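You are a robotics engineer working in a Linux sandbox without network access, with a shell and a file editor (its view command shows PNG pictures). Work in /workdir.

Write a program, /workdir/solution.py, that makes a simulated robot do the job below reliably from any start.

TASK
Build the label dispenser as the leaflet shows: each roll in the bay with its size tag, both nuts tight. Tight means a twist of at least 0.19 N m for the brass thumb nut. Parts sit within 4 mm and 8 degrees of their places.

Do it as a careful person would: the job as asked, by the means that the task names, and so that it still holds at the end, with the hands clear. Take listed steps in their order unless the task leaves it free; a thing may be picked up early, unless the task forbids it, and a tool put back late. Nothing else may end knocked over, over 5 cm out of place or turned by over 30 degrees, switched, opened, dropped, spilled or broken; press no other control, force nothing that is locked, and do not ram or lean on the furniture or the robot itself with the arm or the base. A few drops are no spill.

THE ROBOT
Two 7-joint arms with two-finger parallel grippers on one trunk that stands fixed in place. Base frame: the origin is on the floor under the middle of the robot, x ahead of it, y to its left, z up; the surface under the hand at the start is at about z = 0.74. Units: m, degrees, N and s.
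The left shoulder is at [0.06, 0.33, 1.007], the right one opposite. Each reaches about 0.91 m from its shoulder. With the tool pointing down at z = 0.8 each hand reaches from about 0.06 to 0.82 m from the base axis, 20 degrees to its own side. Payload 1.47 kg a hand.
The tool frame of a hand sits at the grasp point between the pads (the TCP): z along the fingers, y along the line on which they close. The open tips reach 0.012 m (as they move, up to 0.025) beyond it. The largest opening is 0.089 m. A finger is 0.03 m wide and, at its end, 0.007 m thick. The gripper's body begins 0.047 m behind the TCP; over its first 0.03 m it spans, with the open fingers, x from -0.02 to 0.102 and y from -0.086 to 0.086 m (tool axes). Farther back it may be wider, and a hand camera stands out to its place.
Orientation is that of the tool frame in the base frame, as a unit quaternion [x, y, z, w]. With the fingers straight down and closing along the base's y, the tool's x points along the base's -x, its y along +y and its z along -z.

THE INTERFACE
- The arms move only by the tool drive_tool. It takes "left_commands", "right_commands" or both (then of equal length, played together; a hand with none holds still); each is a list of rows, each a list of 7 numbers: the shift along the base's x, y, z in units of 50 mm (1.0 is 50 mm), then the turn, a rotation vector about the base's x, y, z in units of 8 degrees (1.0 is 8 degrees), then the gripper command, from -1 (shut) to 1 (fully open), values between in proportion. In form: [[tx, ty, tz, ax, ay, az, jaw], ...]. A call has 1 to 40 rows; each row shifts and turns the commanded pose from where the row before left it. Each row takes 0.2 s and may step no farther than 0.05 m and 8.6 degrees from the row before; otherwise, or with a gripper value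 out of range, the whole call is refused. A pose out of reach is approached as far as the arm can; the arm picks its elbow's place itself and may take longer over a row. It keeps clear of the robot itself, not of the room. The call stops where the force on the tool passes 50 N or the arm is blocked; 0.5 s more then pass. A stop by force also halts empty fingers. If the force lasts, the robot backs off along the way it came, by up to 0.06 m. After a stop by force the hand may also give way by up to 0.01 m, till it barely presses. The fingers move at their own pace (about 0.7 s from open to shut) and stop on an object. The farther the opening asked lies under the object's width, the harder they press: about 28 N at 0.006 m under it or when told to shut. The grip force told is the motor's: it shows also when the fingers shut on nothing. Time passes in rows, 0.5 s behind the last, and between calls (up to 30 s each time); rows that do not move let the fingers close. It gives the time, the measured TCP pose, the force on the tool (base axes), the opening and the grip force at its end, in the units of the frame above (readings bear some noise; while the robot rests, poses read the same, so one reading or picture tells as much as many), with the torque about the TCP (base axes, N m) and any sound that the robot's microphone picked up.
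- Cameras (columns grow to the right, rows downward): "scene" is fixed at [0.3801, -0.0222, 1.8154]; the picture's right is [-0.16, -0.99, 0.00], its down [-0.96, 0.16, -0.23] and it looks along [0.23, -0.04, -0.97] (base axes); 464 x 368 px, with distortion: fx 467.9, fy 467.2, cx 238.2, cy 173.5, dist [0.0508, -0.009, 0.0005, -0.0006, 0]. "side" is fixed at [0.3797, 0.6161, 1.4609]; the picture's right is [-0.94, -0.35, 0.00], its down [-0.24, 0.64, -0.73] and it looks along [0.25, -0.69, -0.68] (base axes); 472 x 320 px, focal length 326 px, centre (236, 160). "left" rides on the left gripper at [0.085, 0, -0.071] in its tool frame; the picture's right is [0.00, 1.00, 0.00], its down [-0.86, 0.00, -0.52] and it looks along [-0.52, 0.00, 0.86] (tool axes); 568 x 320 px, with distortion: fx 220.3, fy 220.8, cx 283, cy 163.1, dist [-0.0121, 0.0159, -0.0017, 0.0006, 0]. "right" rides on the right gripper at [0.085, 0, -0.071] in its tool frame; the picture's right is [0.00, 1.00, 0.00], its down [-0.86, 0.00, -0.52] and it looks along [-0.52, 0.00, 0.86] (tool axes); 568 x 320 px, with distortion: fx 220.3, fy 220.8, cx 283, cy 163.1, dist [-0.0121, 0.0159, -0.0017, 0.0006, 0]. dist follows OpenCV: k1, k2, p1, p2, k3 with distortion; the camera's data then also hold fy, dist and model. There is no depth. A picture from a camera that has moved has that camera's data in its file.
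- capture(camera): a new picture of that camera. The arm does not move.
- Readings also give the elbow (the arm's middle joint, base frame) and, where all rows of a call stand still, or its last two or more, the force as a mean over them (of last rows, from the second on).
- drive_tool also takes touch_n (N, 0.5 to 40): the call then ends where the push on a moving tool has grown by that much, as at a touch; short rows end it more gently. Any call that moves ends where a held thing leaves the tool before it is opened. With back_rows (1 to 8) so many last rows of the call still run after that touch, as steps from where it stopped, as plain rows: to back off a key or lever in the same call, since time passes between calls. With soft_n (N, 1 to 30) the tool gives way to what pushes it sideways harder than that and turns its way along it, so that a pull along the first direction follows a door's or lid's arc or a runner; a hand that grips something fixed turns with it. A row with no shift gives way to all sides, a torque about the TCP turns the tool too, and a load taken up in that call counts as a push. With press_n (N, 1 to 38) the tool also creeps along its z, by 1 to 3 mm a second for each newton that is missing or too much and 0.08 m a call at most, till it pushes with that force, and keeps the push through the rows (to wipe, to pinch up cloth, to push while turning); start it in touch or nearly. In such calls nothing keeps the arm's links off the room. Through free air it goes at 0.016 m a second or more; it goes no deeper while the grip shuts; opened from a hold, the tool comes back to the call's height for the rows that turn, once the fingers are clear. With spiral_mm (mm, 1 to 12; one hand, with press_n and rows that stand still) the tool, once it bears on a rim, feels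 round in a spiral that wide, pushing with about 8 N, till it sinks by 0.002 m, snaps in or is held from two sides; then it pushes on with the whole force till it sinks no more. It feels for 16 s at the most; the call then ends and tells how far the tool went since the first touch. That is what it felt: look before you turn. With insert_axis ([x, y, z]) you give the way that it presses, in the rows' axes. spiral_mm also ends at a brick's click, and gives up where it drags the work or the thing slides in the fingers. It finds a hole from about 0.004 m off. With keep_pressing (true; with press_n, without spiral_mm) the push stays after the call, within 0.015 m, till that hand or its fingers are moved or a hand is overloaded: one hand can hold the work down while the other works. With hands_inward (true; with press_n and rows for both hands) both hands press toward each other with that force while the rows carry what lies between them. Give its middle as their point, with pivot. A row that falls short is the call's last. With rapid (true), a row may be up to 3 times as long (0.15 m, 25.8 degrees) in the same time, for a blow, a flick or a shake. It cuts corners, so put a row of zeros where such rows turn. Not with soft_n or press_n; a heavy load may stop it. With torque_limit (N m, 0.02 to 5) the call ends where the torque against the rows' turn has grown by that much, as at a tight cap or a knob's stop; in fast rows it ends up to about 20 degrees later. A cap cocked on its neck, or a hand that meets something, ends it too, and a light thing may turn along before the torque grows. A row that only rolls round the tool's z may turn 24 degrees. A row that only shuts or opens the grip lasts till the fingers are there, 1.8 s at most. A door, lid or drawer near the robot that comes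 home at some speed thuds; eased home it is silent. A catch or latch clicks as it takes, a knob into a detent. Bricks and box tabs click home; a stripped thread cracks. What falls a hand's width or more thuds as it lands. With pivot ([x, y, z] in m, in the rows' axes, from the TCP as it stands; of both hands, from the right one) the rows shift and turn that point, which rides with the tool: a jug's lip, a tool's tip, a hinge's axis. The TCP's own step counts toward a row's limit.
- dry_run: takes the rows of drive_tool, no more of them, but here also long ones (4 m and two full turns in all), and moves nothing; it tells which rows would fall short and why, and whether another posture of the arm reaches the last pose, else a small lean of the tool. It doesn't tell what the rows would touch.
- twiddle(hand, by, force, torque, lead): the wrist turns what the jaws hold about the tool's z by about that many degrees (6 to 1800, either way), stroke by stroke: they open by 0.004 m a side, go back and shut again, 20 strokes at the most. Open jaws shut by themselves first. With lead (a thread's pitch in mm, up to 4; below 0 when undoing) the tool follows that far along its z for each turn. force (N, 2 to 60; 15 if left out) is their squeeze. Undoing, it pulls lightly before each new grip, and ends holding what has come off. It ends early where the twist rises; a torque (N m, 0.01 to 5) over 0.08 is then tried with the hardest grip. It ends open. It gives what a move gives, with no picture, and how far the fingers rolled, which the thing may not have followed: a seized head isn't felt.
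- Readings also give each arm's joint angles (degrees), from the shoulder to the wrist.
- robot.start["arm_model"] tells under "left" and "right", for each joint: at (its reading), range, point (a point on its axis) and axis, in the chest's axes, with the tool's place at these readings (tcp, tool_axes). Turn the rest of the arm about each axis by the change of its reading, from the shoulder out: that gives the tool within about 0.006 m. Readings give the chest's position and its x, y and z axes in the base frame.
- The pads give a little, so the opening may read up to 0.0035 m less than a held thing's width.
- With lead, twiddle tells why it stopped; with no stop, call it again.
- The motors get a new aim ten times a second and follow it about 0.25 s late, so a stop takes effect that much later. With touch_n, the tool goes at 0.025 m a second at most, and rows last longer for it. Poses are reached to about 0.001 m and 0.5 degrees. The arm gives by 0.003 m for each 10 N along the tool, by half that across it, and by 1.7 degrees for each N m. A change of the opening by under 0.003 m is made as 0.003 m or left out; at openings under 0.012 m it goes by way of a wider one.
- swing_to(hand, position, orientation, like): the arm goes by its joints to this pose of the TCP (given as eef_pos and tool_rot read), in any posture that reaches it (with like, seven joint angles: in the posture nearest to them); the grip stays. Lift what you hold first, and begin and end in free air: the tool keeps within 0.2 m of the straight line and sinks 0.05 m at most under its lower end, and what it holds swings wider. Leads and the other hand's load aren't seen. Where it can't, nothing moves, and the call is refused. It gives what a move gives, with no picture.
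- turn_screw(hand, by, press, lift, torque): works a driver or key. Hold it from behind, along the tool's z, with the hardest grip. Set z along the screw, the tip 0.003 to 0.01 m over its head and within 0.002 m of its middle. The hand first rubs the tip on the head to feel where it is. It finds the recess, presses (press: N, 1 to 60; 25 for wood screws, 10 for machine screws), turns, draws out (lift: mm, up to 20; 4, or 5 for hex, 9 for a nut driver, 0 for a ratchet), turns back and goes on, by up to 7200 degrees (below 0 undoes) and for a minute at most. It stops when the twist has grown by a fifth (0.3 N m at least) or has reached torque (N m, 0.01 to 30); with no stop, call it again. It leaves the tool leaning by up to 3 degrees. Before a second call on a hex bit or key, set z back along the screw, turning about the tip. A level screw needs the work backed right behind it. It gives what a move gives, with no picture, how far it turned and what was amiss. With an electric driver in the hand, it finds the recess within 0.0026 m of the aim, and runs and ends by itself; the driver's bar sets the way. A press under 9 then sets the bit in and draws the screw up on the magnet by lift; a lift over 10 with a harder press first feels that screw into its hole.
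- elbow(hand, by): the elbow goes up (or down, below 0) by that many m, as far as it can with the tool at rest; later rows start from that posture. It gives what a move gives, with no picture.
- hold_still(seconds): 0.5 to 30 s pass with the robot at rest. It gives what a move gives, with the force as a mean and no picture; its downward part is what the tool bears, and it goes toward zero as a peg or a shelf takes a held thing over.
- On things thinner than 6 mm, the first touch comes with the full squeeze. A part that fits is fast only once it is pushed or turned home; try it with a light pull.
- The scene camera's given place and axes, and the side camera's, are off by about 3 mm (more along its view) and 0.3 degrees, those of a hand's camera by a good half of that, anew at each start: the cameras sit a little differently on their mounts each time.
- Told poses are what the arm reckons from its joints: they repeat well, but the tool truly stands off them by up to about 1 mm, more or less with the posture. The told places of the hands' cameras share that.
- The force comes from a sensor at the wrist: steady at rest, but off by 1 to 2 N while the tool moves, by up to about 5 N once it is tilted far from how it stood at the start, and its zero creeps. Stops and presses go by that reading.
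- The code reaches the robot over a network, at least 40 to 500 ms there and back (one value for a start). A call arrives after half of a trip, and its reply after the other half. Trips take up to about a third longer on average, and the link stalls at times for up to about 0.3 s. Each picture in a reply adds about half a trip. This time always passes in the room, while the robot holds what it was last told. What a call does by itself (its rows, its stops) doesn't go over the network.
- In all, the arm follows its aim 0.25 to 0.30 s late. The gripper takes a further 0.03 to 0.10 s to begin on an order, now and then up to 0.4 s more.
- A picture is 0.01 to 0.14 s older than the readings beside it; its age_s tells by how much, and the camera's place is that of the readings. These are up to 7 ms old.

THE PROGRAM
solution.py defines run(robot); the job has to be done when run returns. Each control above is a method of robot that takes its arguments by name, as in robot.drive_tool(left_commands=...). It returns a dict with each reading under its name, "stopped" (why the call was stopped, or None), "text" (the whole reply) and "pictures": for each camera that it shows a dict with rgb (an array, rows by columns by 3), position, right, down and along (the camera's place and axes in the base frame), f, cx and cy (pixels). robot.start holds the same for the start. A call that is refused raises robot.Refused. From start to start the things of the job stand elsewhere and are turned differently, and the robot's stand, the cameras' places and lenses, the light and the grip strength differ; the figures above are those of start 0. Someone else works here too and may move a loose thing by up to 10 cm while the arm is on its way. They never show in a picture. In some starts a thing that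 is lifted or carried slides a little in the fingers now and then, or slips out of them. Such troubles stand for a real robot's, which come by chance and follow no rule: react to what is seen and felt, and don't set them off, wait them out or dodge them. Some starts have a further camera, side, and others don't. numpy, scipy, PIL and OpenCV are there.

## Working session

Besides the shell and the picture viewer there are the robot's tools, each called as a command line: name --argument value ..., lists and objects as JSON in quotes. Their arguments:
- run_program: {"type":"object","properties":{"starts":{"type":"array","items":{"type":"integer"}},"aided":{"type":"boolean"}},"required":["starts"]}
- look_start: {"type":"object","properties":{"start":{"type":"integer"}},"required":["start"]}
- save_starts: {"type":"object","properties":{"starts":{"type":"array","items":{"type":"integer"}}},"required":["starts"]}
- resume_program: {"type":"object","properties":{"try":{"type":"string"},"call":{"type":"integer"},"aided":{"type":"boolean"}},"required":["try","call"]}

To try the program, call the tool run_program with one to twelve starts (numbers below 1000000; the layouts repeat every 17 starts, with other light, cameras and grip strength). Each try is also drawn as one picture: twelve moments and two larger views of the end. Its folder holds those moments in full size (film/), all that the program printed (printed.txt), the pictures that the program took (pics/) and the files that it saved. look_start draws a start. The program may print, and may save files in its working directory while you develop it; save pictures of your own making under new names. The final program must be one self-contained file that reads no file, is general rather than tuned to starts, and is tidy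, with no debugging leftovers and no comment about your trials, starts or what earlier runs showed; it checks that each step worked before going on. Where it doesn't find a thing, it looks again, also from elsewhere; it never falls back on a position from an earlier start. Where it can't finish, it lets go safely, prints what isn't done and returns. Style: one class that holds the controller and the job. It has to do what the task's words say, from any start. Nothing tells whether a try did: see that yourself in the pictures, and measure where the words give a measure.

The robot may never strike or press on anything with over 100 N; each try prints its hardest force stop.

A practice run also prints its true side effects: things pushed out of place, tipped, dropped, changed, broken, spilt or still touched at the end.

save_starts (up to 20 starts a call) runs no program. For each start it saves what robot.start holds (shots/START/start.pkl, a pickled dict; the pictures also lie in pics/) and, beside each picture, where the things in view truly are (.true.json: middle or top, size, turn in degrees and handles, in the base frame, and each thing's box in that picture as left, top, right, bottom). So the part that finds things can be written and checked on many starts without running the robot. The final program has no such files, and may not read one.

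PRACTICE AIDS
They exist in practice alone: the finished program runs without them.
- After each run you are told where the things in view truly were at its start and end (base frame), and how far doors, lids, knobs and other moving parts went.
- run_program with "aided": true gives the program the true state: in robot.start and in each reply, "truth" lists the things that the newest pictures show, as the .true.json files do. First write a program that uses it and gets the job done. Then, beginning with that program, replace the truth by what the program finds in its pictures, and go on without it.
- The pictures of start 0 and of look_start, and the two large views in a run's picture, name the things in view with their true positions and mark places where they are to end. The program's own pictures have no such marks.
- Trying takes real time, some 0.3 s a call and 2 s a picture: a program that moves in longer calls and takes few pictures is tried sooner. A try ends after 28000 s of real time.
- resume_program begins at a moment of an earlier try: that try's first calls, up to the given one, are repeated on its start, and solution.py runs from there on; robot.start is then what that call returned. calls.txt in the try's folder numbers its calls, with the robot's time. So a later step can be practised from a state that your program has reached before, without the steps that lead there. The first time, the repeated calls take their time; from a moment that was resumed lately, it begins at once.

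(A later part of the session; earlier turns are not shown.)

```bash
cd /workdir && cat src/i_plan.py; cat src/d_parts.py
```

```text
    # ------------------------------------------------------------ planning

    def seat(self, part):
        """Where a part is to end up."""
        return self.base.pose @ part.seat

    def release_pose(self, part):
        """Where a part is let go to get into its seat."""
        return shifted(self.seat(part), part.kind.drop * Z)

    def stances(self, hand, part, T, grips, tilt, but=(), slanting=False):
        """The tool poses in which a hand that comes straight down can take or leave a part at T.

        Each has its grip, the opening to use, the joint angles and a cost. With slanting, the hand may also
        come down behind the pose, by the distance back, and go on along its fingers."""
        kind = part.kind
        tools = ((settled(kind, T) @ kind.symmetries)[:, None] @ grips.poses).reshape(-1, 4, 4)
        slant, lean = (np.arccos(np.clip(value, -1, 1)) / DEG for value in (-tools[:, 2, 2], np.hypot(*tools[:, :2, 1].T)))
        index = np.flatnonzero((slant < tilt) & (lean < (60 if slanting else 32)))
        tools, grip = tools[index], index % len(grips.poses)
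        own = np.zeros(MAP_SIZE, np.float32)
        stamp(own, kind.model, T)
        cost, (opening, back) = np.full(len(tools), np.inf), np.zeros((2, len(tools)))
        for (play, margin, least, toll), width, behind in product(FITS, np.unique(grips.widths[grip]), (0, .025)[:1 + slanting]):
            wide = int(np.clip(width + 2 * play, 13, WIDEST))
            left = np.flatnonzero(np.isinf(cost) & (grips.widths[grip] == width))
            ground, opened, ready = self.ground(margin, [part, *but]), hand_model(wide), tools @ pose(-behind * Z)
            tests = [(ground, tools, opened.fingers, least), (ground, tools, hand_model(width).fingers, least),
                     (own, ready, hand_model(wide - 3).fingers, 1), (own, ready, opened.body, 1),
                     (self.ground(margin + 2, [part, *but]), tools, opened.body, 1)]
            tests += [(ground, ready, np.vstack([opened.fingers, opened.body]), 1)] * bool(behind)
            for heights, poses, points, room in tests:
                left = left[headroom(heights, poses[left], points) > room * MM]
            if behind:
                left = left[[slides_on(kind.model, inverse(T) @ tool, wide - 3) for tool in tools[left]]]
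            cost[left], opening[left], back[left] = toll + 20 * behind, wide, behind
        cost += grips.costs[grip] / 2 + (slant[index] / 40) ** 2 + (lean[index] / (40 if slanting else 20)) ** 2
        for bad in self.failed:
            cost += 2 * ((np.linalg.norm(tools[:, :2, 3] - bad[:2, 3], axis=1) < .012) & (tools[:, 2, 3] > bad[2, 3] - .06) &
                         (np.abs(tools[:, :3, 1] @ bad[:3, 1]) > .9))
        keep = np.flatnonzero(np.isfinite(cost))
        for k in keep if slanting else ():
            tips = apply(tools[k], hand_model(int(opening[k])).tips)
            cost[k] += 6 * np.mean(self.rough[cells(tips)] * (tips[:, 2] < self.table + .016))
        joints = np.zeros((len(tools), 7))
        for lift in (.12, 0):
            if len(keep):
                joints[keep], reached = postures(self.arms[hand], [shifted(tool, lift * Z) for tool in tools[keep]])
                keep = keep[reached & (ball_gap(arm_balls(self.arms[hand], joints[keep]), self.parked[OTHER[hand]]) > .025)]
        cost += .6 * np.linalg.norm(T[:3, 3] - self.arms[hand].points[0]) - .3 + np.abs(joints[:, 6]) / 900
        cost += np.maximum(60 - joints[:, 3], 0) / 40 + np.maximum(20 - joints[:, 5], 0) / 20
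        cost += 20 * np.maximum(.22 - (tools @ pose(-.25 * Z))[:, 0, 3], 0)  # the wrist is cramped near the robot's stand
        return [Record(hand=hand, number=grip[k], grip=grips.poses[grip[k]], width=grips.widths[grip[k]], cost=cost[k],
                       pose=tools[k] @ inverse(grips.poses[grip[k]]), opening=opening[k], back=back[k], joints=joints[k])
                for k in keep[cost[keep].argsort()]]

    def plan(self, part, start, goal, but=(), memo=None, fallen=False):
        """The best way for one hand to take a part from one pose to another, if there is one."""
        memo = {} if memo is None else memo

        def stances(hand, T, tilt, slanting):
            key = hand, T.tobytes(), tilt, slanting, fallen
            if key not in memo:
                memo[key] = self.stances(hand, part, T, part.kind.grips[fallen], tilt, but, slanting)
            return memo[key]

        best, onto_stud = None, part.kind.threaded and np.allclose(goal, self.release_pose(part))
        for tilt, enough in ((18, 1.6 + 3 * fallen), (38, 2.6 + 3 * fallen), (66, np.inf)):
            for hand in HANDS:
                takes, leaves = stances(hand, start, tilt, fallen), {}
                for leave in stances(hand, goal, tilt, False) if takes else ():
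                    leaves.setdefault(leave.number, []).append(leave)
                for take in takes:
                    for leave in leaves.get(take.number, ()):
                        cost = take.cost + leave.cost + np.abs(take.joints - leave.joints).sum() / 600
                        cost += 5 * (onto_stud and leave.grip[2, 2] > -.9)  # a nut that is held askew is apt to tip off
                        cost += .7 * (not part.kind.round and np.sum(take.pose[:3, :3] * leave.pose[:3, :3]) < -.4)  # a half turn
                        if not best or cost < best.cost:
                            best = Record(part=part, take=take, leave=leave, cost=cost, meeting=None, aside=False)
            if best and best.cost < enough:
                break
        return best

    def meeting(self, take, grip):
        """A pose in free air in which a part that one hand has taken can be gripped by the other."""
        a, b = take.grip[:3, 2], grip[:3, 2]
        down, across = -Z, -Y * np.sign(self.arms[take.hand].points[0, 1])
        R = np.c_[down, across, np.cross(down, across)] @ np.c_[unit(a + b), unit(a - b), unit(np.cross(b, a))].T
        choices = np.array(list(product((.34, .42), (.15, .22), (0, 25, -25, 50, -50), (0, 20, -20), (0, 15, -15))))
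        poses = np.array([pose([x, 0, self.table + height], turn(Z, yaw) @ turn(Y, lean) @ turn(X, roll) @ R)
                          for x, height, yaw, lean, roll in choices])
        cost, links = np.abs(choices) @ [0, 10, .01, .02, .03], []
        for hand, tools in ((take.hand, poses @ take.grip), (OTHER[take.hand], poses @ grip)):
            arm = self.arms[hand]
            joints, reached = postures(arm, tools)
            far, reached_far = postures(arm, tools @ pose(-STANDOFF * Z))
            cost[~(reached & reached_far & self.in_free_air(hand, tools, .02)) | (np.abs(far - joints).max(1) > 60)] = np.inf
            cost += np.abs(joints[:, 6]) / 300 + np.maximum(25 - np.abs(joints[:, 5]), 0) / 10
            links.append(arm_balls(arm, joints)[:, len(HAND_BALLS) - 2:])
        for k in cost.argsort():
            if np.isfinite(cost[k]) and ball_gap(links[0][k:k + 1], links[1][k])[0] > .02:
                return poses[k]

    def plan_passing(self, part, start, goal):
        """The best way for one hand to take a part and pass it to the other, which leaves it at the goal."""
        kind, options = part.kind, []
        for hand in HANDS:
            takes = self.stances(hand, part, start, kind.grips[1], 66, slanting=True)[:60]
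            leaves = self.stances(OTHER[hand], part, goal, kind.grips[1], 38)[:60] if takes else ()
            for take, leave, twin in product(takes, leaves, kind.symmetries):
                opposed = take.grip[:3, 2] @ twin[:3, :3] @ leave.grip[:3, 2]
                if -.6 < opposed < .55:
                    options.append((take.cost + leave.cost + abs(opposed) + 2, take, leave, twin))
        for cost, take, leave, twin in sorted(options, key=lambda option: option[0])[:3000]:
            if hands_clear(take.grip, take.width, twin @ leave.grip, leave.width):
                meeting = self.meeting(take, twin @ leave.grip)
                if meeting is not None:
                    return Record(part=part, take=take, leave=leave, cost=cost, meeting=(meeting, meeting @ twin), aside=False)

    def clear_spots(self, part, near):
        """A few bare, level places beside the base and well away from all parts, the nearest first."""
        ground = self.ground(0, [part])[2::4, 2::4]
        level = cv2.morphologyEx(ground, cv2.MORPH_GRADIENT, np.ones((2, 2))) < MM
        room, apart = (4 * MM * cv2.distanceTransform(np.uint8(free), cv2.DIST_L2, 3)
                       for free in (level & (cv2.medianBlur(self.bare, 3) > 0), ground < self.table + .01))
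        size = part.kind.model.radius
        i, j = np.nonzero((room > .45 * size + .008) & (apart > size + .012))
        spots = np.c_[(np.c_[i, j] * 4 + 2 + MAP_CORNER) * MM, ground[i, j]]
        cost = np.linalg.norm(spots - near, axis=1) - 2 * np.minimum(apart[i, j], size + .05) - 3 * np.minimum(room[i, j], .035)
        cost[apply(inverse(self.base.pose), spots)[:, 0] > .09] = np.inf
        found = []
        while len(found) < 6 and np.isfinite(cost).any():
            found.append(spots[cost.argmin()])
            cost[np.linalg.norm(spots - found[-1], axis=1) < .07] = np.inf
        return found

    def plan_aside(self, part, near, fallen=False):
        """The best way to set a part down at a clear spot from which it can go on to its seat."""
        kind, best, memo = part.kind, None, {}
        if kind.round:
            rests = kind.rests[:1] + [turn(Z, yaw) @ R for R in kind.rests[:2] for yaw in range(0, 360, 90) if abs(R[2, 2]) < .5]
        else:
            rests = [turn(Z, yaw) @ R for R in kind.rests[1:2] for yaw in range(0, 360, 90)]
        for k, spot in enumerate(self.clear_spots(part, near)[:6 - 3 * fallen]):
            for rest in rests:
                R = self.base.pose[:3, :3] @ rest
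                goal = pose(spot + (kind.drop * kind.threaded - (kind.model.corners @ R[2]).min()) * Z, R)
                first = self.plan(part, part.pose, goal, memo=memo, fallen=fallen)
                if first and (not best or first.cost < best.total - 1):
                    second = (self.plan(part, goal, self.release_pose(part), memo=memo) if kind.round else
                              self.plan_passing(part, goal, self.release_pose(part)))
                    if second and (not best or first.cost + second.cost < best.total):
                        best, first.total, first.aside = first, first.cost + second.cost, True
            if best and (best.total < 3 + 2 * k or fallen):
                break
        return best

    def neighbours(self, part, position, within):
        """The other loose parts near a place, the nearest first."""
        def distance(other):
            return depth(other.kind.model, apply(inverse(other.pose), [position]))[0]

        return sorted((p for p in self.lying([part]) if not p.done and distance(p) < within), key=distance)

    def make_room(self, roll, place):
        """The move that takes a roll further from a place."""
        return self.plan_aside(roll, roll.pose[:3, 3] + .15 * unit(roll.pose[:3, 3] - place))

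    def next_move(self, part):
        """What to do about a part: take it to its seat, take a roll out of its way, or set it down elsewhere."""
        kind, goal, place = part.kind, self.release_pose(part), part.pose[:3, 3]
        move = self.plan(part, part.pose, goal)
        cost = move.cost if move else np.inf
        rolls = [other for spot in (place, goal[:3, 3]) for other in self.neighbours(part, spot, .1)
                 if other.kind.name.endswith('roll')]
        for roll in rolls if cost > 2.6 else ():
            freed = self.plan(part, part.pose, goal, [roll])
            aside = freed and freed.cost < cost - 1.4 and self.make_room(roll, place)
            if aside:
                return aside
        if cost > 4:
            moves = [move, self.plan(part, part.pose, goal, fallen=True),
                     not kind.round and self.plan_passing(part, part.pose, goal)]
            move = min(filter(None, moves), key=lambda move: move.cost, default=None)
            cost = move.cost if move else np.inf
        for fallen in (False, True):
            aside = (cost > (9 if fallen else 4) and (fallen or kind.round) and
                     self.plan_aside(part, (place + goal[:3, 3]) / 2, fallen))
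            if aside and aside.total + 1 < cost:
                return aside
        for roll in () if move else rolls:
            move = move or self.make_room(roll, place)
        return move

    def plan_drag(self, part):
        """A stroke that takes a part to where there is more room round it: the hand, its pose on the part and the shift.

        Last comes how much further it goes, and back again, to push a tray away from it."""
        model, T, hand = part.kind.model, part.pose, self.nearer_hand(part.pose[:3, 3])
        points, top = apply(T, model.points[::2]), apply(T, model.skin[model.normals @ T[2, :3] > .6])
        top = top[np.linalg.norm(top - T[:3, 3], axis=1).argsort()]
        spots = top[[0, *spread_out(top[:len(top) * 2 // 3 + 1], 6)]] if len(top) else top
        others = self.fixed_shapes() + [shape for shape in self.shapes([part])
                                        if np.linalg.norm(shape[1][:3, 3] - T[:3, 3]) < shape[0].radius + model.radius + .08]
        boards = self.boards + self.table

        def room(shift):
            return np.min([depth(other, apply(inverse(P), points + shift + 1.5 * MM * Z)) for other, P, _ in others], 0)

        def crowding(shift):
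            spot, low = cells(points + shift), points[:, 2].min() + 2 * MM
            return np.mean((self.ground(12, [part])[spot] > low) + 2. * (fixed[spot] > low) + rough[spot])

        fixed = np.zeros(MAP_SIZE, np.float32)
        for other, P, _ in others:
            stamp(fixed, other, P)
        fixed, tight, rough, fingers = widened(fixed, 14), widened(fixed, 2), widened(self.rough, 12), hand_model(0)
        strokes = []
        for length, a in product((.008, .015, .03, .06), range(0, 360, 30)):
            shift = self.base.pose[:3, :3] @ turn(Z, a) @ X * length
            pushes = (boards[cells(points + shift)] > points[:, 2] + 3 * MM).mean() > .1
            spare = pushes * .016 * unit(shift)
            path = np.linspace(0, 1, 6)[1:, None] * (shift + spare)
            if (length < .02 or not pushes) and min(room(step).min() for step in path) > min(room(0).min(), 0) - MM:
                cost = crowding(shift) + 3 * max(self.rough[cells(points + step)].mean() for step in path) + 3 * length
                grips = () if pushes else self.stances(hand, part, shifted(T, shift), part.kind.grips[1], 10, slanting=True)
                cost += min([4] + [grip.cost for grip in grips]) + .5 * self.rng.random()
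                strokes.append((cost, shift, spare, () if pushes else path))
        for _, shift, spare, path in sorted(strokes, key=lambda stroke: stroke[0]):
            for spot in spots:
                tools = np.array([pose(spot + fingertip(0) * MM * Z, downward(yaw + gap(np.eye(4), self.base.pose)[5] / DEG))
                                  for yaw in range(0, 360, 30)])
                for step in (0 * shift, *path):
                    moved = np.array([shifted(tool, step) for tool in tools]).reshape(-1, 4, 4)
                    tools = tools[headroom(tight, moved, np.vstack([fingers.fingers, fingers.body])) > 0]
                tools = tools[headroom(boards, tools, fingers.fingers) > -MM] if spot[2] > self.table + .009 else tools
                if len(tools):
                    joints, reached = postures(self.arms[hand], tools)
                    along = np.abs(tools[:, :3, 0] @ T[:3, :3] @ part.kind.length)
                    if reached.any():
                        return hand, tools[(np.abs(joints[:, 6]) / 900 - along + 9 * ~reached).argmin()], shift, spare
        raise Setback('no hand can get at the %s' % part.kind.name)


# ---------------------------------------------------------------- the kit (sizes in mm)

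DIRECTIONS = np.array([[np.sqrt(1 - z * z) * np.cos(2.4 * k), np.sqrt(1 - z * z) * np.sin(2.4 * k), z]
                       for k, z in enumerate(np.linspace(-.99, .99, 100))])


def both(low, high):
    """A span and its mirror image."""
    return (low, high), (-high, -low)


def mirrored(outline):
    return outline, [(-a, b) for a, b in outline]


def make_base():
    pieces = [box((-94.6, 94.6), (-154.6, 154.6), (0, 8))]
    for y in (-134, -67, 0, 67, 134):
        pieces += [box(np.add(x, 33), np.add(w, y), (8, 21)) for x in both(39, 55) for w in both(3.5, 6.3)]
        pieces += [box(np.add(x, 33), (y - 6.3, y + 6.3), (8, 21)) for x in both(57.1, 59.6)]
    for y in (-100.5, -33.5, 33.5, 100.5):
        pieces += [box(np.add(x, -85.9), (y - 15.6, y + 15.6), (8, 15.5)) for x in both(3, 5.1)]
        pieces += [box((-91, -80.8), np.add(w, y), (8, 15.5)) for w in both(16.7, 18.6)]
    for y in (-140, 140):
        pieces += [cylinder(2, 8, 8, 20, (-57, y)), cylinder(2, 3, 20, 44.5, (-57, y))]
    return make_kind('base', solid(pieces, step=4), 'slate', [np.eye(3)], [np.eye(3)], None, entry=0)


def grips(anchors, closing, width, depths, offsets=(0,), cost=0.):
    """Tool poses in a part's frame that shut along an axis on anchor points, from all sides.

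    The anchor lies so deep behind the fingertips and so far off the pads' middle; the
    first of each choice is the best."""
    poses, costs = [], []
    for (i, anchor), (j, deep), offset, sign, a in product(
            enumerate(anchors), enumerate(depths), offsets, (1, -1), range(0, 360, 15)):
        z = turn(closing, a) @ np.roll(closing, 1)
        R = np.c_[np.cross(sign * closing, z), sign * closing, z]
        poses.append(pose((np.array(anchor) - R @ [offset, 0, fingertip(width) - deep]) * MM, R))
        costs.append(cost + .4 * i + .5 * j + .06 * abs(offset))
    return Record(poses=np.array(poses), costs=np.array(costs), widths=np.full(len(poses), width))


def joined(records):
    return Record(**{name: np.concatenate([vars(record)[name] for record in records]) for name in vars(records[0])})


def make_aspects(model, colours, colour):
    """For each of DIRECTIONS, the part's area and probes that show from there.

    Two in three lie on the part and carry its colours; every third lies just outside its outline."""
    margin = min(2 * MM + .05 * model.radius, 6 * MM)
    points, wanted, areas = [], [], []
    for d in DIRECTIONS:
        flat = np.eye(3) - np.outer(d, d)
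        facing = model.normals @ d
        on = np.flatnonzero((facing > min(.2, facing[colours >= 0].max() - .01)) & (colours >= 0))
        on = on[::len(on) // 400 + 1]
        hidden = blocked(model, d, model.skin[on])
        on = on[hidden <= hidden.all()]
        on = np.resize(on[spread_out(model.skin[on] @ flat, 64)], (32, 2))
        edges, tangents = contour(model, d)
        side = margin * unit(np.cross(tangents, d))
        off = np.vstack([edges + side, edges - side])[::len(edges) // 200 * 2 + 1]
        off = off[~blocked(model, d, 2 * off - d, .5 * margin)]
        off = off[np.resize(spread_out(off @ flat, 32), (32, 1))]
        points.append(np.concatenate([model.skin[on], off], 1).reshape(-1, 3))
        wanted.append(np.c_[colours[on], np.full(32, colour)].ravel())
        areas.append(np.maximum(facing, 0).sum() * (1.5 * model.step) ** 2)
    return Record(points=np.float32(points), colours=np.array(wanted), areas=np.array(areas))


def make_kind(name, model, colour, symmetries, rests, holds, entry, drop=0., paint=None):
    """rests: turns in which the part can lie, the way it is built in first. holds: its usual grips, then those for
    when it has fallen. entry: how far it is lowered between its neighbours. drop: how far above its seat it is let go."""
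    colour = COLOURS.index(colour)
    colours = np.full(len(model.skin), colour)
    if paint:
        colours = paint(model.skin / MM, model.normals, colours)
    chosen = np.random.default_rng(0).permutation(np.flatnonzero(colours >= 0))[:300]
    probes = Record(points=model.skin[chosen], normals=model.normals[chosen], colours=colours[chosen])
    return Record(name=name, model=model, colour=colour, probes=probes, aspects=make_aspects(model, colours, colour),
                  rests=rests, grips=holds and (holds[0], joined(holds)), width=holds and holds[0].widths[0], fallen=None,
                  symmetries=np.array([pose(rotation=R) for R in symmetries]), round=len(symmetries) > 8,
                  glossy=name == 'roller', threaded=name == 'nut', lettered=name.endswith('tag'),
                  entry=entry * MM, drop=drop * MM, length=np.eye(3)[np.ptp(model.corners, axis=0).argmax()])


def make_kit():
    """The parts in the leaflet's order, each with its seat in the frame of the base."""
    same, crosswise, level = np.eye(3), turn(Z, 90), turn(X, 90)
    half = [same, turn(Z, 180)]
    spin = [turn(Z, a) for a in range(0, 360, 15)]
    flat = [same, level, level.T]
    tooth = [(28.7, -9.4), (55, -9.4), (55, 24), (52, 27), (31.4, 27), (28.7, 20.3)]
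    middle = [(-19.3, -9.4), (19.3, -9.4), (19.3, 20.3), (16.6, 27), (-16.6, 27), (-19.3, 20.3)]
    bar = [(-55, 7.5), (55, 7.5), (55, 24), (52, 27), (-52, 27), (-55, 24)]
    notched = solid([box((-55, 55), (-2, 2), (-27, -9.4))] + [prism(1, edge, -2, 2) for edge in (middle, *mirrored(tooth))])
    holds = [grips([(0, 0, 10)], Y, 4, (12, 6)), grips([(42, 0, 15), (44, 0, -15), (0, 0, -17)], Y, 4, (10, 5), cost=.8),
             grips([(42, 0, 0), (0, 0, 0)], Z, 54, (2, 5), (0, 8, -8), cost=1)]
    cheek, lit = (make_kind('cheek', notched, colour, half, flat, holds, entry=13) for colour in ('black', 'dark'))
    cheek.fallen = lit  # its faces look grey once they are turned up to the light
    divider = make_kind(
        'divider', solid([prism(1, bar, -2, 2)] + [box(x, (-2, 2), (-27, 7.5)) for x in both(36.2, 55)]), 'orange', half, flat,
        [grips([(0, 0, 17)], Y, 4, (10, 6)), grips([(38, 0, 17), (45, 0, -14)], Y, 4, (10, 5), cost=.8),
         grips([(45, 0, 0)], Z, 54, (2, 5), (0, 7, -7), cost=1), grips([(12, 0, 17.2)], Z, 19, (2, 5), (0, 6, -6), cost=1),
         grips([(45.6, 0, -14)], X, 19, (2, 5), (0, 6, -6), cost=1.4)], entry=30)
    roller = make_kind(
        'roller', solid([cylinder(2, 8, -129.7, 129.7), cylinder(2, 3.8, -143, 143)]), 'silver',
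        [a @ b for a in (same, turn(X, 180)) for b in spin], [level],
        [grips([(0, 0, 0), (0, 0, 25)], Y, 16, (7,)), grips([(0, 0, z) for z in (0, 25, 50, 75)], Y, 16, (7, 3.5), cost=1)],
        entry=40)
    strip = solid([box((-152, 152), (-9, 9), (-2, 2))], [(2, (x, 0, z), 3.7) for x in (-140, 140) for z in (-2, 2)])
    spare = [grips([(x, 0, 0) for x in (0, 30, 60, 95, 130, 148)], Y, 18, (4.5, 2), cost=1),
             grips([(45, 0, 0), (90, 0, 0)], Z, 4, (7, 0), cost=1)]
    peel, brake = (make_kind(name, strip, colour, [a @ b for a in half for b in (same, turn(X, 180))], [same],
                             [grips([(0, 0, 0)], Y, 18, depths), *spare], entry=entry, drop=drop)
                   for name, colour, depths, entry, drop in (('silver strip', 'silver', (7, 4.5), 25, 0),
                                                             ('red strip', 'red', (4.5, 3), 16, 4)))
    nut = make_kind(
        'nut', solid([cylinder(2, 12.3, -3.15, 8.25), cylinder(2, 8.9, -8.25, -3.15)],
                     [(2, (0, 0, z), 3) for z in (-8.25, 8.25)], step=1.5), 'brass', spin, [same, level, turn(X, 180)],
        [grips([(0, 0, 2.5)], Y, 26, (4.5, 2), (0, 6, -6, 10.5, -10.5)), grips([(0, 0, 0)], Z, 16, (4, 0), (0, 10, -10), cost=1)],
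        entry=9, drop=6)
    seats = [(cheek, (33, y, 35), same) for y in (134, -134)]
    seats += [(roller, (x, 0, 30), level) for x in (57, 9)]
    seats += [(divider, (33, y, 35), same) for y in (67, 0, -67)]
    seats += [(peel, (-57, 0, 22), crosswise), (brake, (-57, 0, 27.2), crosswise)]
    seats += [(nut, (-57, y, 38.2), same) for y in (140, -140)]
    sizes = (('XL', 'green', 34, -100.5), ('L', 'red', 36, -33.5), ('M', 'blue', 38, 33.5), ('S', 'yellow', 32, 100.5))

    def lettered(points, normals, colours):
        return np.where((points[:, 2] < -8) | (np.abs(points[:, 0]) < 9) & (points[:, 2] < 12), -1, colours)

    holds = [grips([(0, 0, 8)], Y, 3, (8, 4)), grips([(0, 0, 0)], Y, 3, (0, -5, -9), (0, 10, -10), cost=.8)]
    holds += [grips([(0, 0, 0)], axis, width, (1.5, 5), (0, 8, -8, 14, -14, 19, -19), cost=1)
              for axis, width in ((X, 30), (Z, 32))]
    for size, colour, _, y in sizes:
        tag = make_kind(size + ' tag', solid([box((-14.9, 14.9), (-1.5, 1.5), (-16, 15.8))], step=2), colour,
                        half, flat, holds, entry=8, paint=lettered)
        seats.append((tag, (-86.2, y, 24), crosswise))
    for size, colour, r, y in sizes:
        def paint(points, normals, colours, r=r):
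            ring = np.abs(np.hypot(*points[:, :2].T) - (r + 11) / 2) < (r - 23) / 2
            printed = np.select([points[:, 2] < 10, points[:, 2] > 15], [COLOURS.index('print'), COLOURS.index('tint')], -1)
            return np.where(np.abs(normals[:, 2]) < .5, printed, np.where(ring, colours, -1))
        height = 30 + np.sqrt((r + 8) ** 2 - 24 ** 2)
        holds = [grips([(0, 0, 0)], Y, 2 * r, (9,)), grips([(0, 0, 0)], Y, 2 * r, (5,), (0, 12, -12, 24, -24), cost=1),
                 grips([(0, 0, 0)], Z, 58, (0, -14), cost=1)]
        roll = make_kind(size + ' roll', solid([cylinder(2, r, -29, 29)], [(2, (0, 0, z), 12.5) for z in (-29, 29)]),
                         colour, spin, [level, same, turn(X, 180)], holds, entry=62 - height + r, paint=paint)
        seats.append((roll, (33, y, height), level))
    return [Record(kind=kind, seat=pose(np.array(at) * MM, R)) for kind, at, R in seats]


# ---------------------------------------------------------------- the hand (sizes in mm, tool frame)

def fingertip(opening):
    """How far the fingertips reach beyond the grasp point."""
    return np.sqrt(55 ** 2 - (opening / 2 - 9) ** 2) - 29.9


def finger_outline(half_width, tip, chamfer, length):
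    side = [(half_width, tip - length), (half_width, tip - chamfer), (half_width - chamfer, tip)]
    return side + [(-x, z) for x, z in side[::-1]]


@cache
def hand_model(opening):
    """The gripper's solid, the part of it that its own camera sees, and points on fingers and body."""
    h, tip = opening / 2, fingertip(opening)
    fingers = [prism(1, finger_outline(16, tip, 2, 20), *y) for y in both(h, h + 7)]
    fingers += [box((-16, 16), y, (tip - 20, tip - 9)) for y in both(h, h + 8.5)]
    fingers += [box((-16, 16), y, (tip - 44, tip - 18.5)) for y in both(h, h + 12)]
    link = [(h + 4, tip - 40), (h + 18, tip - 40), (h + 42, tip - 60), (h + 42, -80), (min(h + 4, 12), -80),
            (min(h + 4, 12), -58)]
    palm = [prism(0, outline, -17, 17) for outline in mirrored(link)]
    palm += [box((-21, 27), (-50, 50), (-80, -47)), box((-48, 36), (-52, 52), (-150, -77))]
    rest = [box((64, 104), (-18, 18), (-95, -51)), box((20, 80), (-8, 8), (-135, -85)), cylinder(2, 48, -290, -150)]
    fine, coarse = solid(fingers, step=3.5), solid(palm + rest, step=11)
    return Record(whole=solid(fingers + palm + rest, step=30), seen=solid(fingers + palm, step=30),
                  tips=fine.skin[fine.skin[:, 2] > (tip - .1) * MM],
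                  fingers=np.vstack([fine.points, fine.skin]), body=np.vstack([coarse.points, coarse.skin]))


def slides_on(model, tool, opening):
    """Whether a hand can come along its fingers to a pose, given in a part's frame, without meeting the part."""
    points = apply(inverse(tool), model.points)
    return depth(hand_model(opening).whole, np.vstack([points + back * Z for back in (0, .008, .016, .025)])).min() > 0


def hands_clear(first, first_width, second, second_width, spare=2.5 * MM):
    """Whether two hands with these grips on one part stay apart, also as they open and as either draws back."""
    one, two = (hand_model(int(np.clip(width + 12, 15, 89))) for width in (first_width, second_width))
    for near, far, T in ((one, two, inverse(first) @ second), (two, one, inverse(second) @ first)):
        for back in (0, .02, .05):
            for points, margin in ((far.fingers[::3], spare), (far.body[::2], spare + 5 * MM)):
                if depth(near.whole, apply(T, points - back * Z)).min() < margin:
                    return False
    return depth(hand_model(first_width).whole, apply(inverse(first) @ second, two.fingers[::3])).min() > spare


def fingertip_model(opening):
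    """The fingers' ends as they show in the hand's own picture."""
    h, tip = opening / 2, fingertip(opening) - 1.75
    return solid([prism(1, finger_outline(14.6, tip - .3, 1.8, 36), *y) for y in both(h, h + 1.5)] +
                 [prism(1, finger_outline(16.05, tip, 2, 36), *y) for y in both(h + 1.5, h + 6.5)], step=1.5)


# The leaflet leans back behind the base.
LEAFLET = solid([prism(1, [(115, 0), (380, 0), (380, 300)], -190, 210)], step=200)
```

```bash
cd /workdir && export OMP_NUM_THREADS=1 OPENBLAS_NUM_THREADS=1; cat > t87.py <<'E'
import cv2,glob,numpy as np,sys
run,lo,hi=sys.argv[1],int(sys.argv[2]),int(sys.argv[3])
fs=sorted((int(f.split('/')[-1].split('_')[0]),f) for f in glob.glob('runs/%s/pics/*.png'%run))
ims=[]
for i,f in fs:
    if lo<=i<=hi and 'scene' not in f and 'side' not in f:
        im=np.ascontiguousarray(cv2.imread(f)[::-1,::-1]); im=cv2.resize(im,(480,270)); cv2.putText(im,f.split('/')[-1][:-4],(5,20),0,.6,(0,255,0),2); ims.append(im)
while len(ims)%4: ims.append(ims[0]*0)
cv2.imwrite('v/a.png',np.vstack([np.hstack(ims[i:i+4]) for i in range(0,len(ims),4)]))
E
python t87.py 032_start213 625 760; grep -h -A8 "plan .* tag .*PASS" runs/0[123]*/log.txt | grep -E "plan|SETBACK|sits|clasped" | cut -c1-170 | head -90
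```

```text
c1793 p519 t3280 cpu1825   plan XL tag left 3.5 w32 o44 back0 tilt 18/0 at [-0. -2.  0.] PASS w30 at [ 0. -8. -2.] [340.   0. 889.]
c1804 p520 t3304 cpu1826   SETBACK <run_path>.Setback: the fingers miss the XL tag | e0.81 c0.94 s0.7
c1853 p535 t3386 cpu1848   plan XL tag left 3.6 w30 o42 back0 tilt 0/0 at [  0.   3. -19.] PASS w3 at [0. 0. 4.] [340.   0. 889.]
c1863 p536 t3409 cpu1849   SETBACK <run_path>.Setback: the fingers miss the XL tag | e0.87 c0.95 s0.5
c1942 p556 t3565 cpu1893   plan XL tag left 3.8 w30 o42 back0 tilt 15/0 at [  0.  -3. -19.] PASS w3 at [0. 0. 4.] [340.   0. 889.]
c1951 p557 t3586 cpu1894   SETBACK <run_path>.Setback: the fingers touch something on the way to the XL tag | e0.95 c0.96 s0.6
c1972 p563 t3616 cpu1902   plan XL tag right 8.1 w30 o42 back0 tilt 59/30 at [ 0. 11. -8.]
c2034 p573 t3738 cpu1917   plan L tag left 3.9 w32 o44 back0 tilt 10/0 at [-11.   9.   0.] PASS w30 at [ 0. -8. -2.] [340.   0. 889.]
c2047 p574 t3765 cpu1918   clasped w31.9 off 0.5
c2065 p580 t3786 cpu1919   clasped w30.0 off -0.0
c2158 p600 t3929 cpu1936   plan S tag left 4.5 w30 o42 back0 tilt 0/0 at [  0.  -2. -19.] PASS w3 at [0. 0. 0.] [420.   0. 889.]
c2167 p601 t3954 cpu1936   clasped w30.0 off 0.5
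c2185 p607 t3978 cpu1938   clasped w2.9 off -0.3
c1244 p274 t2338 cpu1131   plan M tag right 5.3 w32 o44 back0 tilt 32/14 at [-17.  -8.   0.] PASS w30 at [ 0. -7. -4.] [420.   0. 890.]
c1256 p275 t2368 cpu1132   SETBACK <run_path>.Setback: the fingers miss the M tag | e0.94 c0.91 s0.7
c1276 p283 t2395 cpu1141   plan M tag left 4.5 w30 o42 back0 tilt 0/0 at [  0.  -2. -19.] PASS w3 at [0. 0. 0.] [420.   0. 890.]
c1282 p284 t2413 cpu1141   SETBACK <run_path>.Setback: the fingers touch something on the way to the M tag | e0.91 c0.86 s0.6
c1300 p290 t2436 cpu1148   plan M tag left 4.7 w32 o44 back0 tilt 0/0 at [0. 2. 0.] PASS w30 at [ 0.  8. -2.] [420.   0. 890.]
c1307 p291 t2454 cpu1148   SETBACK <run_path>.Setback: the fingers touch something on the way to the M tag | e0.89 c0.87 s0.6
c1326 p297 t2480 cpu1161   plan M tag left 2.6 w30 o42 back0 tilt 15/14 at [ 0. -3. 19.] ASIDE [386. 208. 749.]
c1408 p318 t2643 cpu1193   plan M tag left 6.5 w30 o42 back0 tilt 0/0 at [  0.   2. -19.] PASS w3 at [0. 0. 0.] [340.   0. 890.]
c1413 p319 t2656 cpu1193   SETBACK <run_path>.Setback: the fingers touch something on the way to the M tag | e0.89 c0.95 s0.6
c1414 p319 t2658 cpu1193   SETBACK <run_path>.Setback: the fingers touch something on the way to the M tag | e0.89 c0.95 s0.6
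c1420 p321 t2665 cpu1194   plan S tag left 0.3 w3 o15 back0 tilt 0/0 at [0. 0. 0.]
c773  p182 t1591 cpu 293   plan L tag left 4.0 w30 o42 back0 tilt 15/0 at [  0.   3. -19.] PASS w3 at [0. 0. 4.] [340.   0. 890.]
c783  p183 t1621 cpu 293   clasped w30.0 off 1.3
c802  p189 t1655 cpu 294   clasped w3.2 off -0.3
c991  p234 t2081 cpu 375   plan S tag left 5.1 w30 o42 back0 tilt 0/0 at [  0.  -2. -14.] PASS w3 at [-0.  0.  5.] [420.   0. 890.]
c1000 p235 t2109 cpu 375   clasped w30.0 off 0.2
c1019 p241 t2143 cpu 376   clasped w3.2 off -0.6
c1563 p489 t3213 cpu 779   plan XL tag left 3.3 w30 o42 back0 tilt 18/0 at [  0.   2. -19.] PASS w3 at [0. 0. 0.] [420.   0. 890.]
c1572 p490 t3235 cpu 779   clasped w29.9 off -0.1
c1592 p496 t3263 cpu 780   clasped w2.7 off -0.5
c1716 p523 t3471 cpu 793   plan S tag left 6.2 w32 o38 back0 tilt 46/0 at [14. 12.  0.] PASS w30 at [ 0.  8. -2.] [340.   0. 890.]
c1729 p524 t3500 cpu 793   SETBACK <run_path>.Setback: the fingers miss the S tag | e0.96 c0.58 s0.3
c1750 p530 t3534 cpu 798   plan S tag left 4.7 w30 o42 back0 tilt 17/0 at [  0.   2. -19.] PASS w3 at [0. 0. 0.] [340.   0. 890.]
c1761 p531 t3557 cpu 798   clasped w29.9 off -0.2
c1779 p537 t3582 cpu 799   clasped w3.1 off -0.4
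c960  p67  t2054 cpu  53   plan M tag left 4.5 w30 o42 back0 tilt 14/0 at [  0.  -3. -19.] PASS w3 at [0. 0. 4.] [340.   0. 890.]
c971  p68  t2080 cpu  54   clasped w29.9 off 1.4 {'yielding': np.False_} [0.1 0.2 0. ] mm [0. 0. 0.] deg [0.0, -0.4, 0.5] [0.07, -0.06, 0.09]
c974  p68  t2086 cpu  54   SETBACK <run_path>.Setback: stopped (left hand): the held thing left the tool; the commanded pose is now the measured one | e0.89 c0.95 s0.6
c986  p72  t2104 cpu  62   plan M tag right 5.3 w30 o42 back0 tilt 15/0 at [  0.  -3. -19.] PASS w3 at [0. 0. 4.] [340.   0. 890.]
c1001 p73  t2140 cpu  63   SETBACK <run_path>.Setback: the fingers miss the M tag | e0.91 c0.94 s0.6
c1021 p79  t2172 cpu  70   plan M tag right 7.3 w30 o42 back0 tilt 14/0 at [  0.   3. -19.] PASS w3 at [0. 0. 4.] [340.   0. 890.]
c1035 p80  t2205 cpu  70   clasped w29.5 off -0.3 {'yielding': np.False_} [0.  0.  0.1] mm [-0.1  0.   0.5] deg [-1.1, -0.2, 0.9] [0.06, -0.14, 0.03]
c1038 p80  t2211 cpu  70   SETBACK <run_path>.Setback: stopped (right hand): the held thing left the tool; the commanded pose is now the measured one | e0.93 c0.95 s0.8
```

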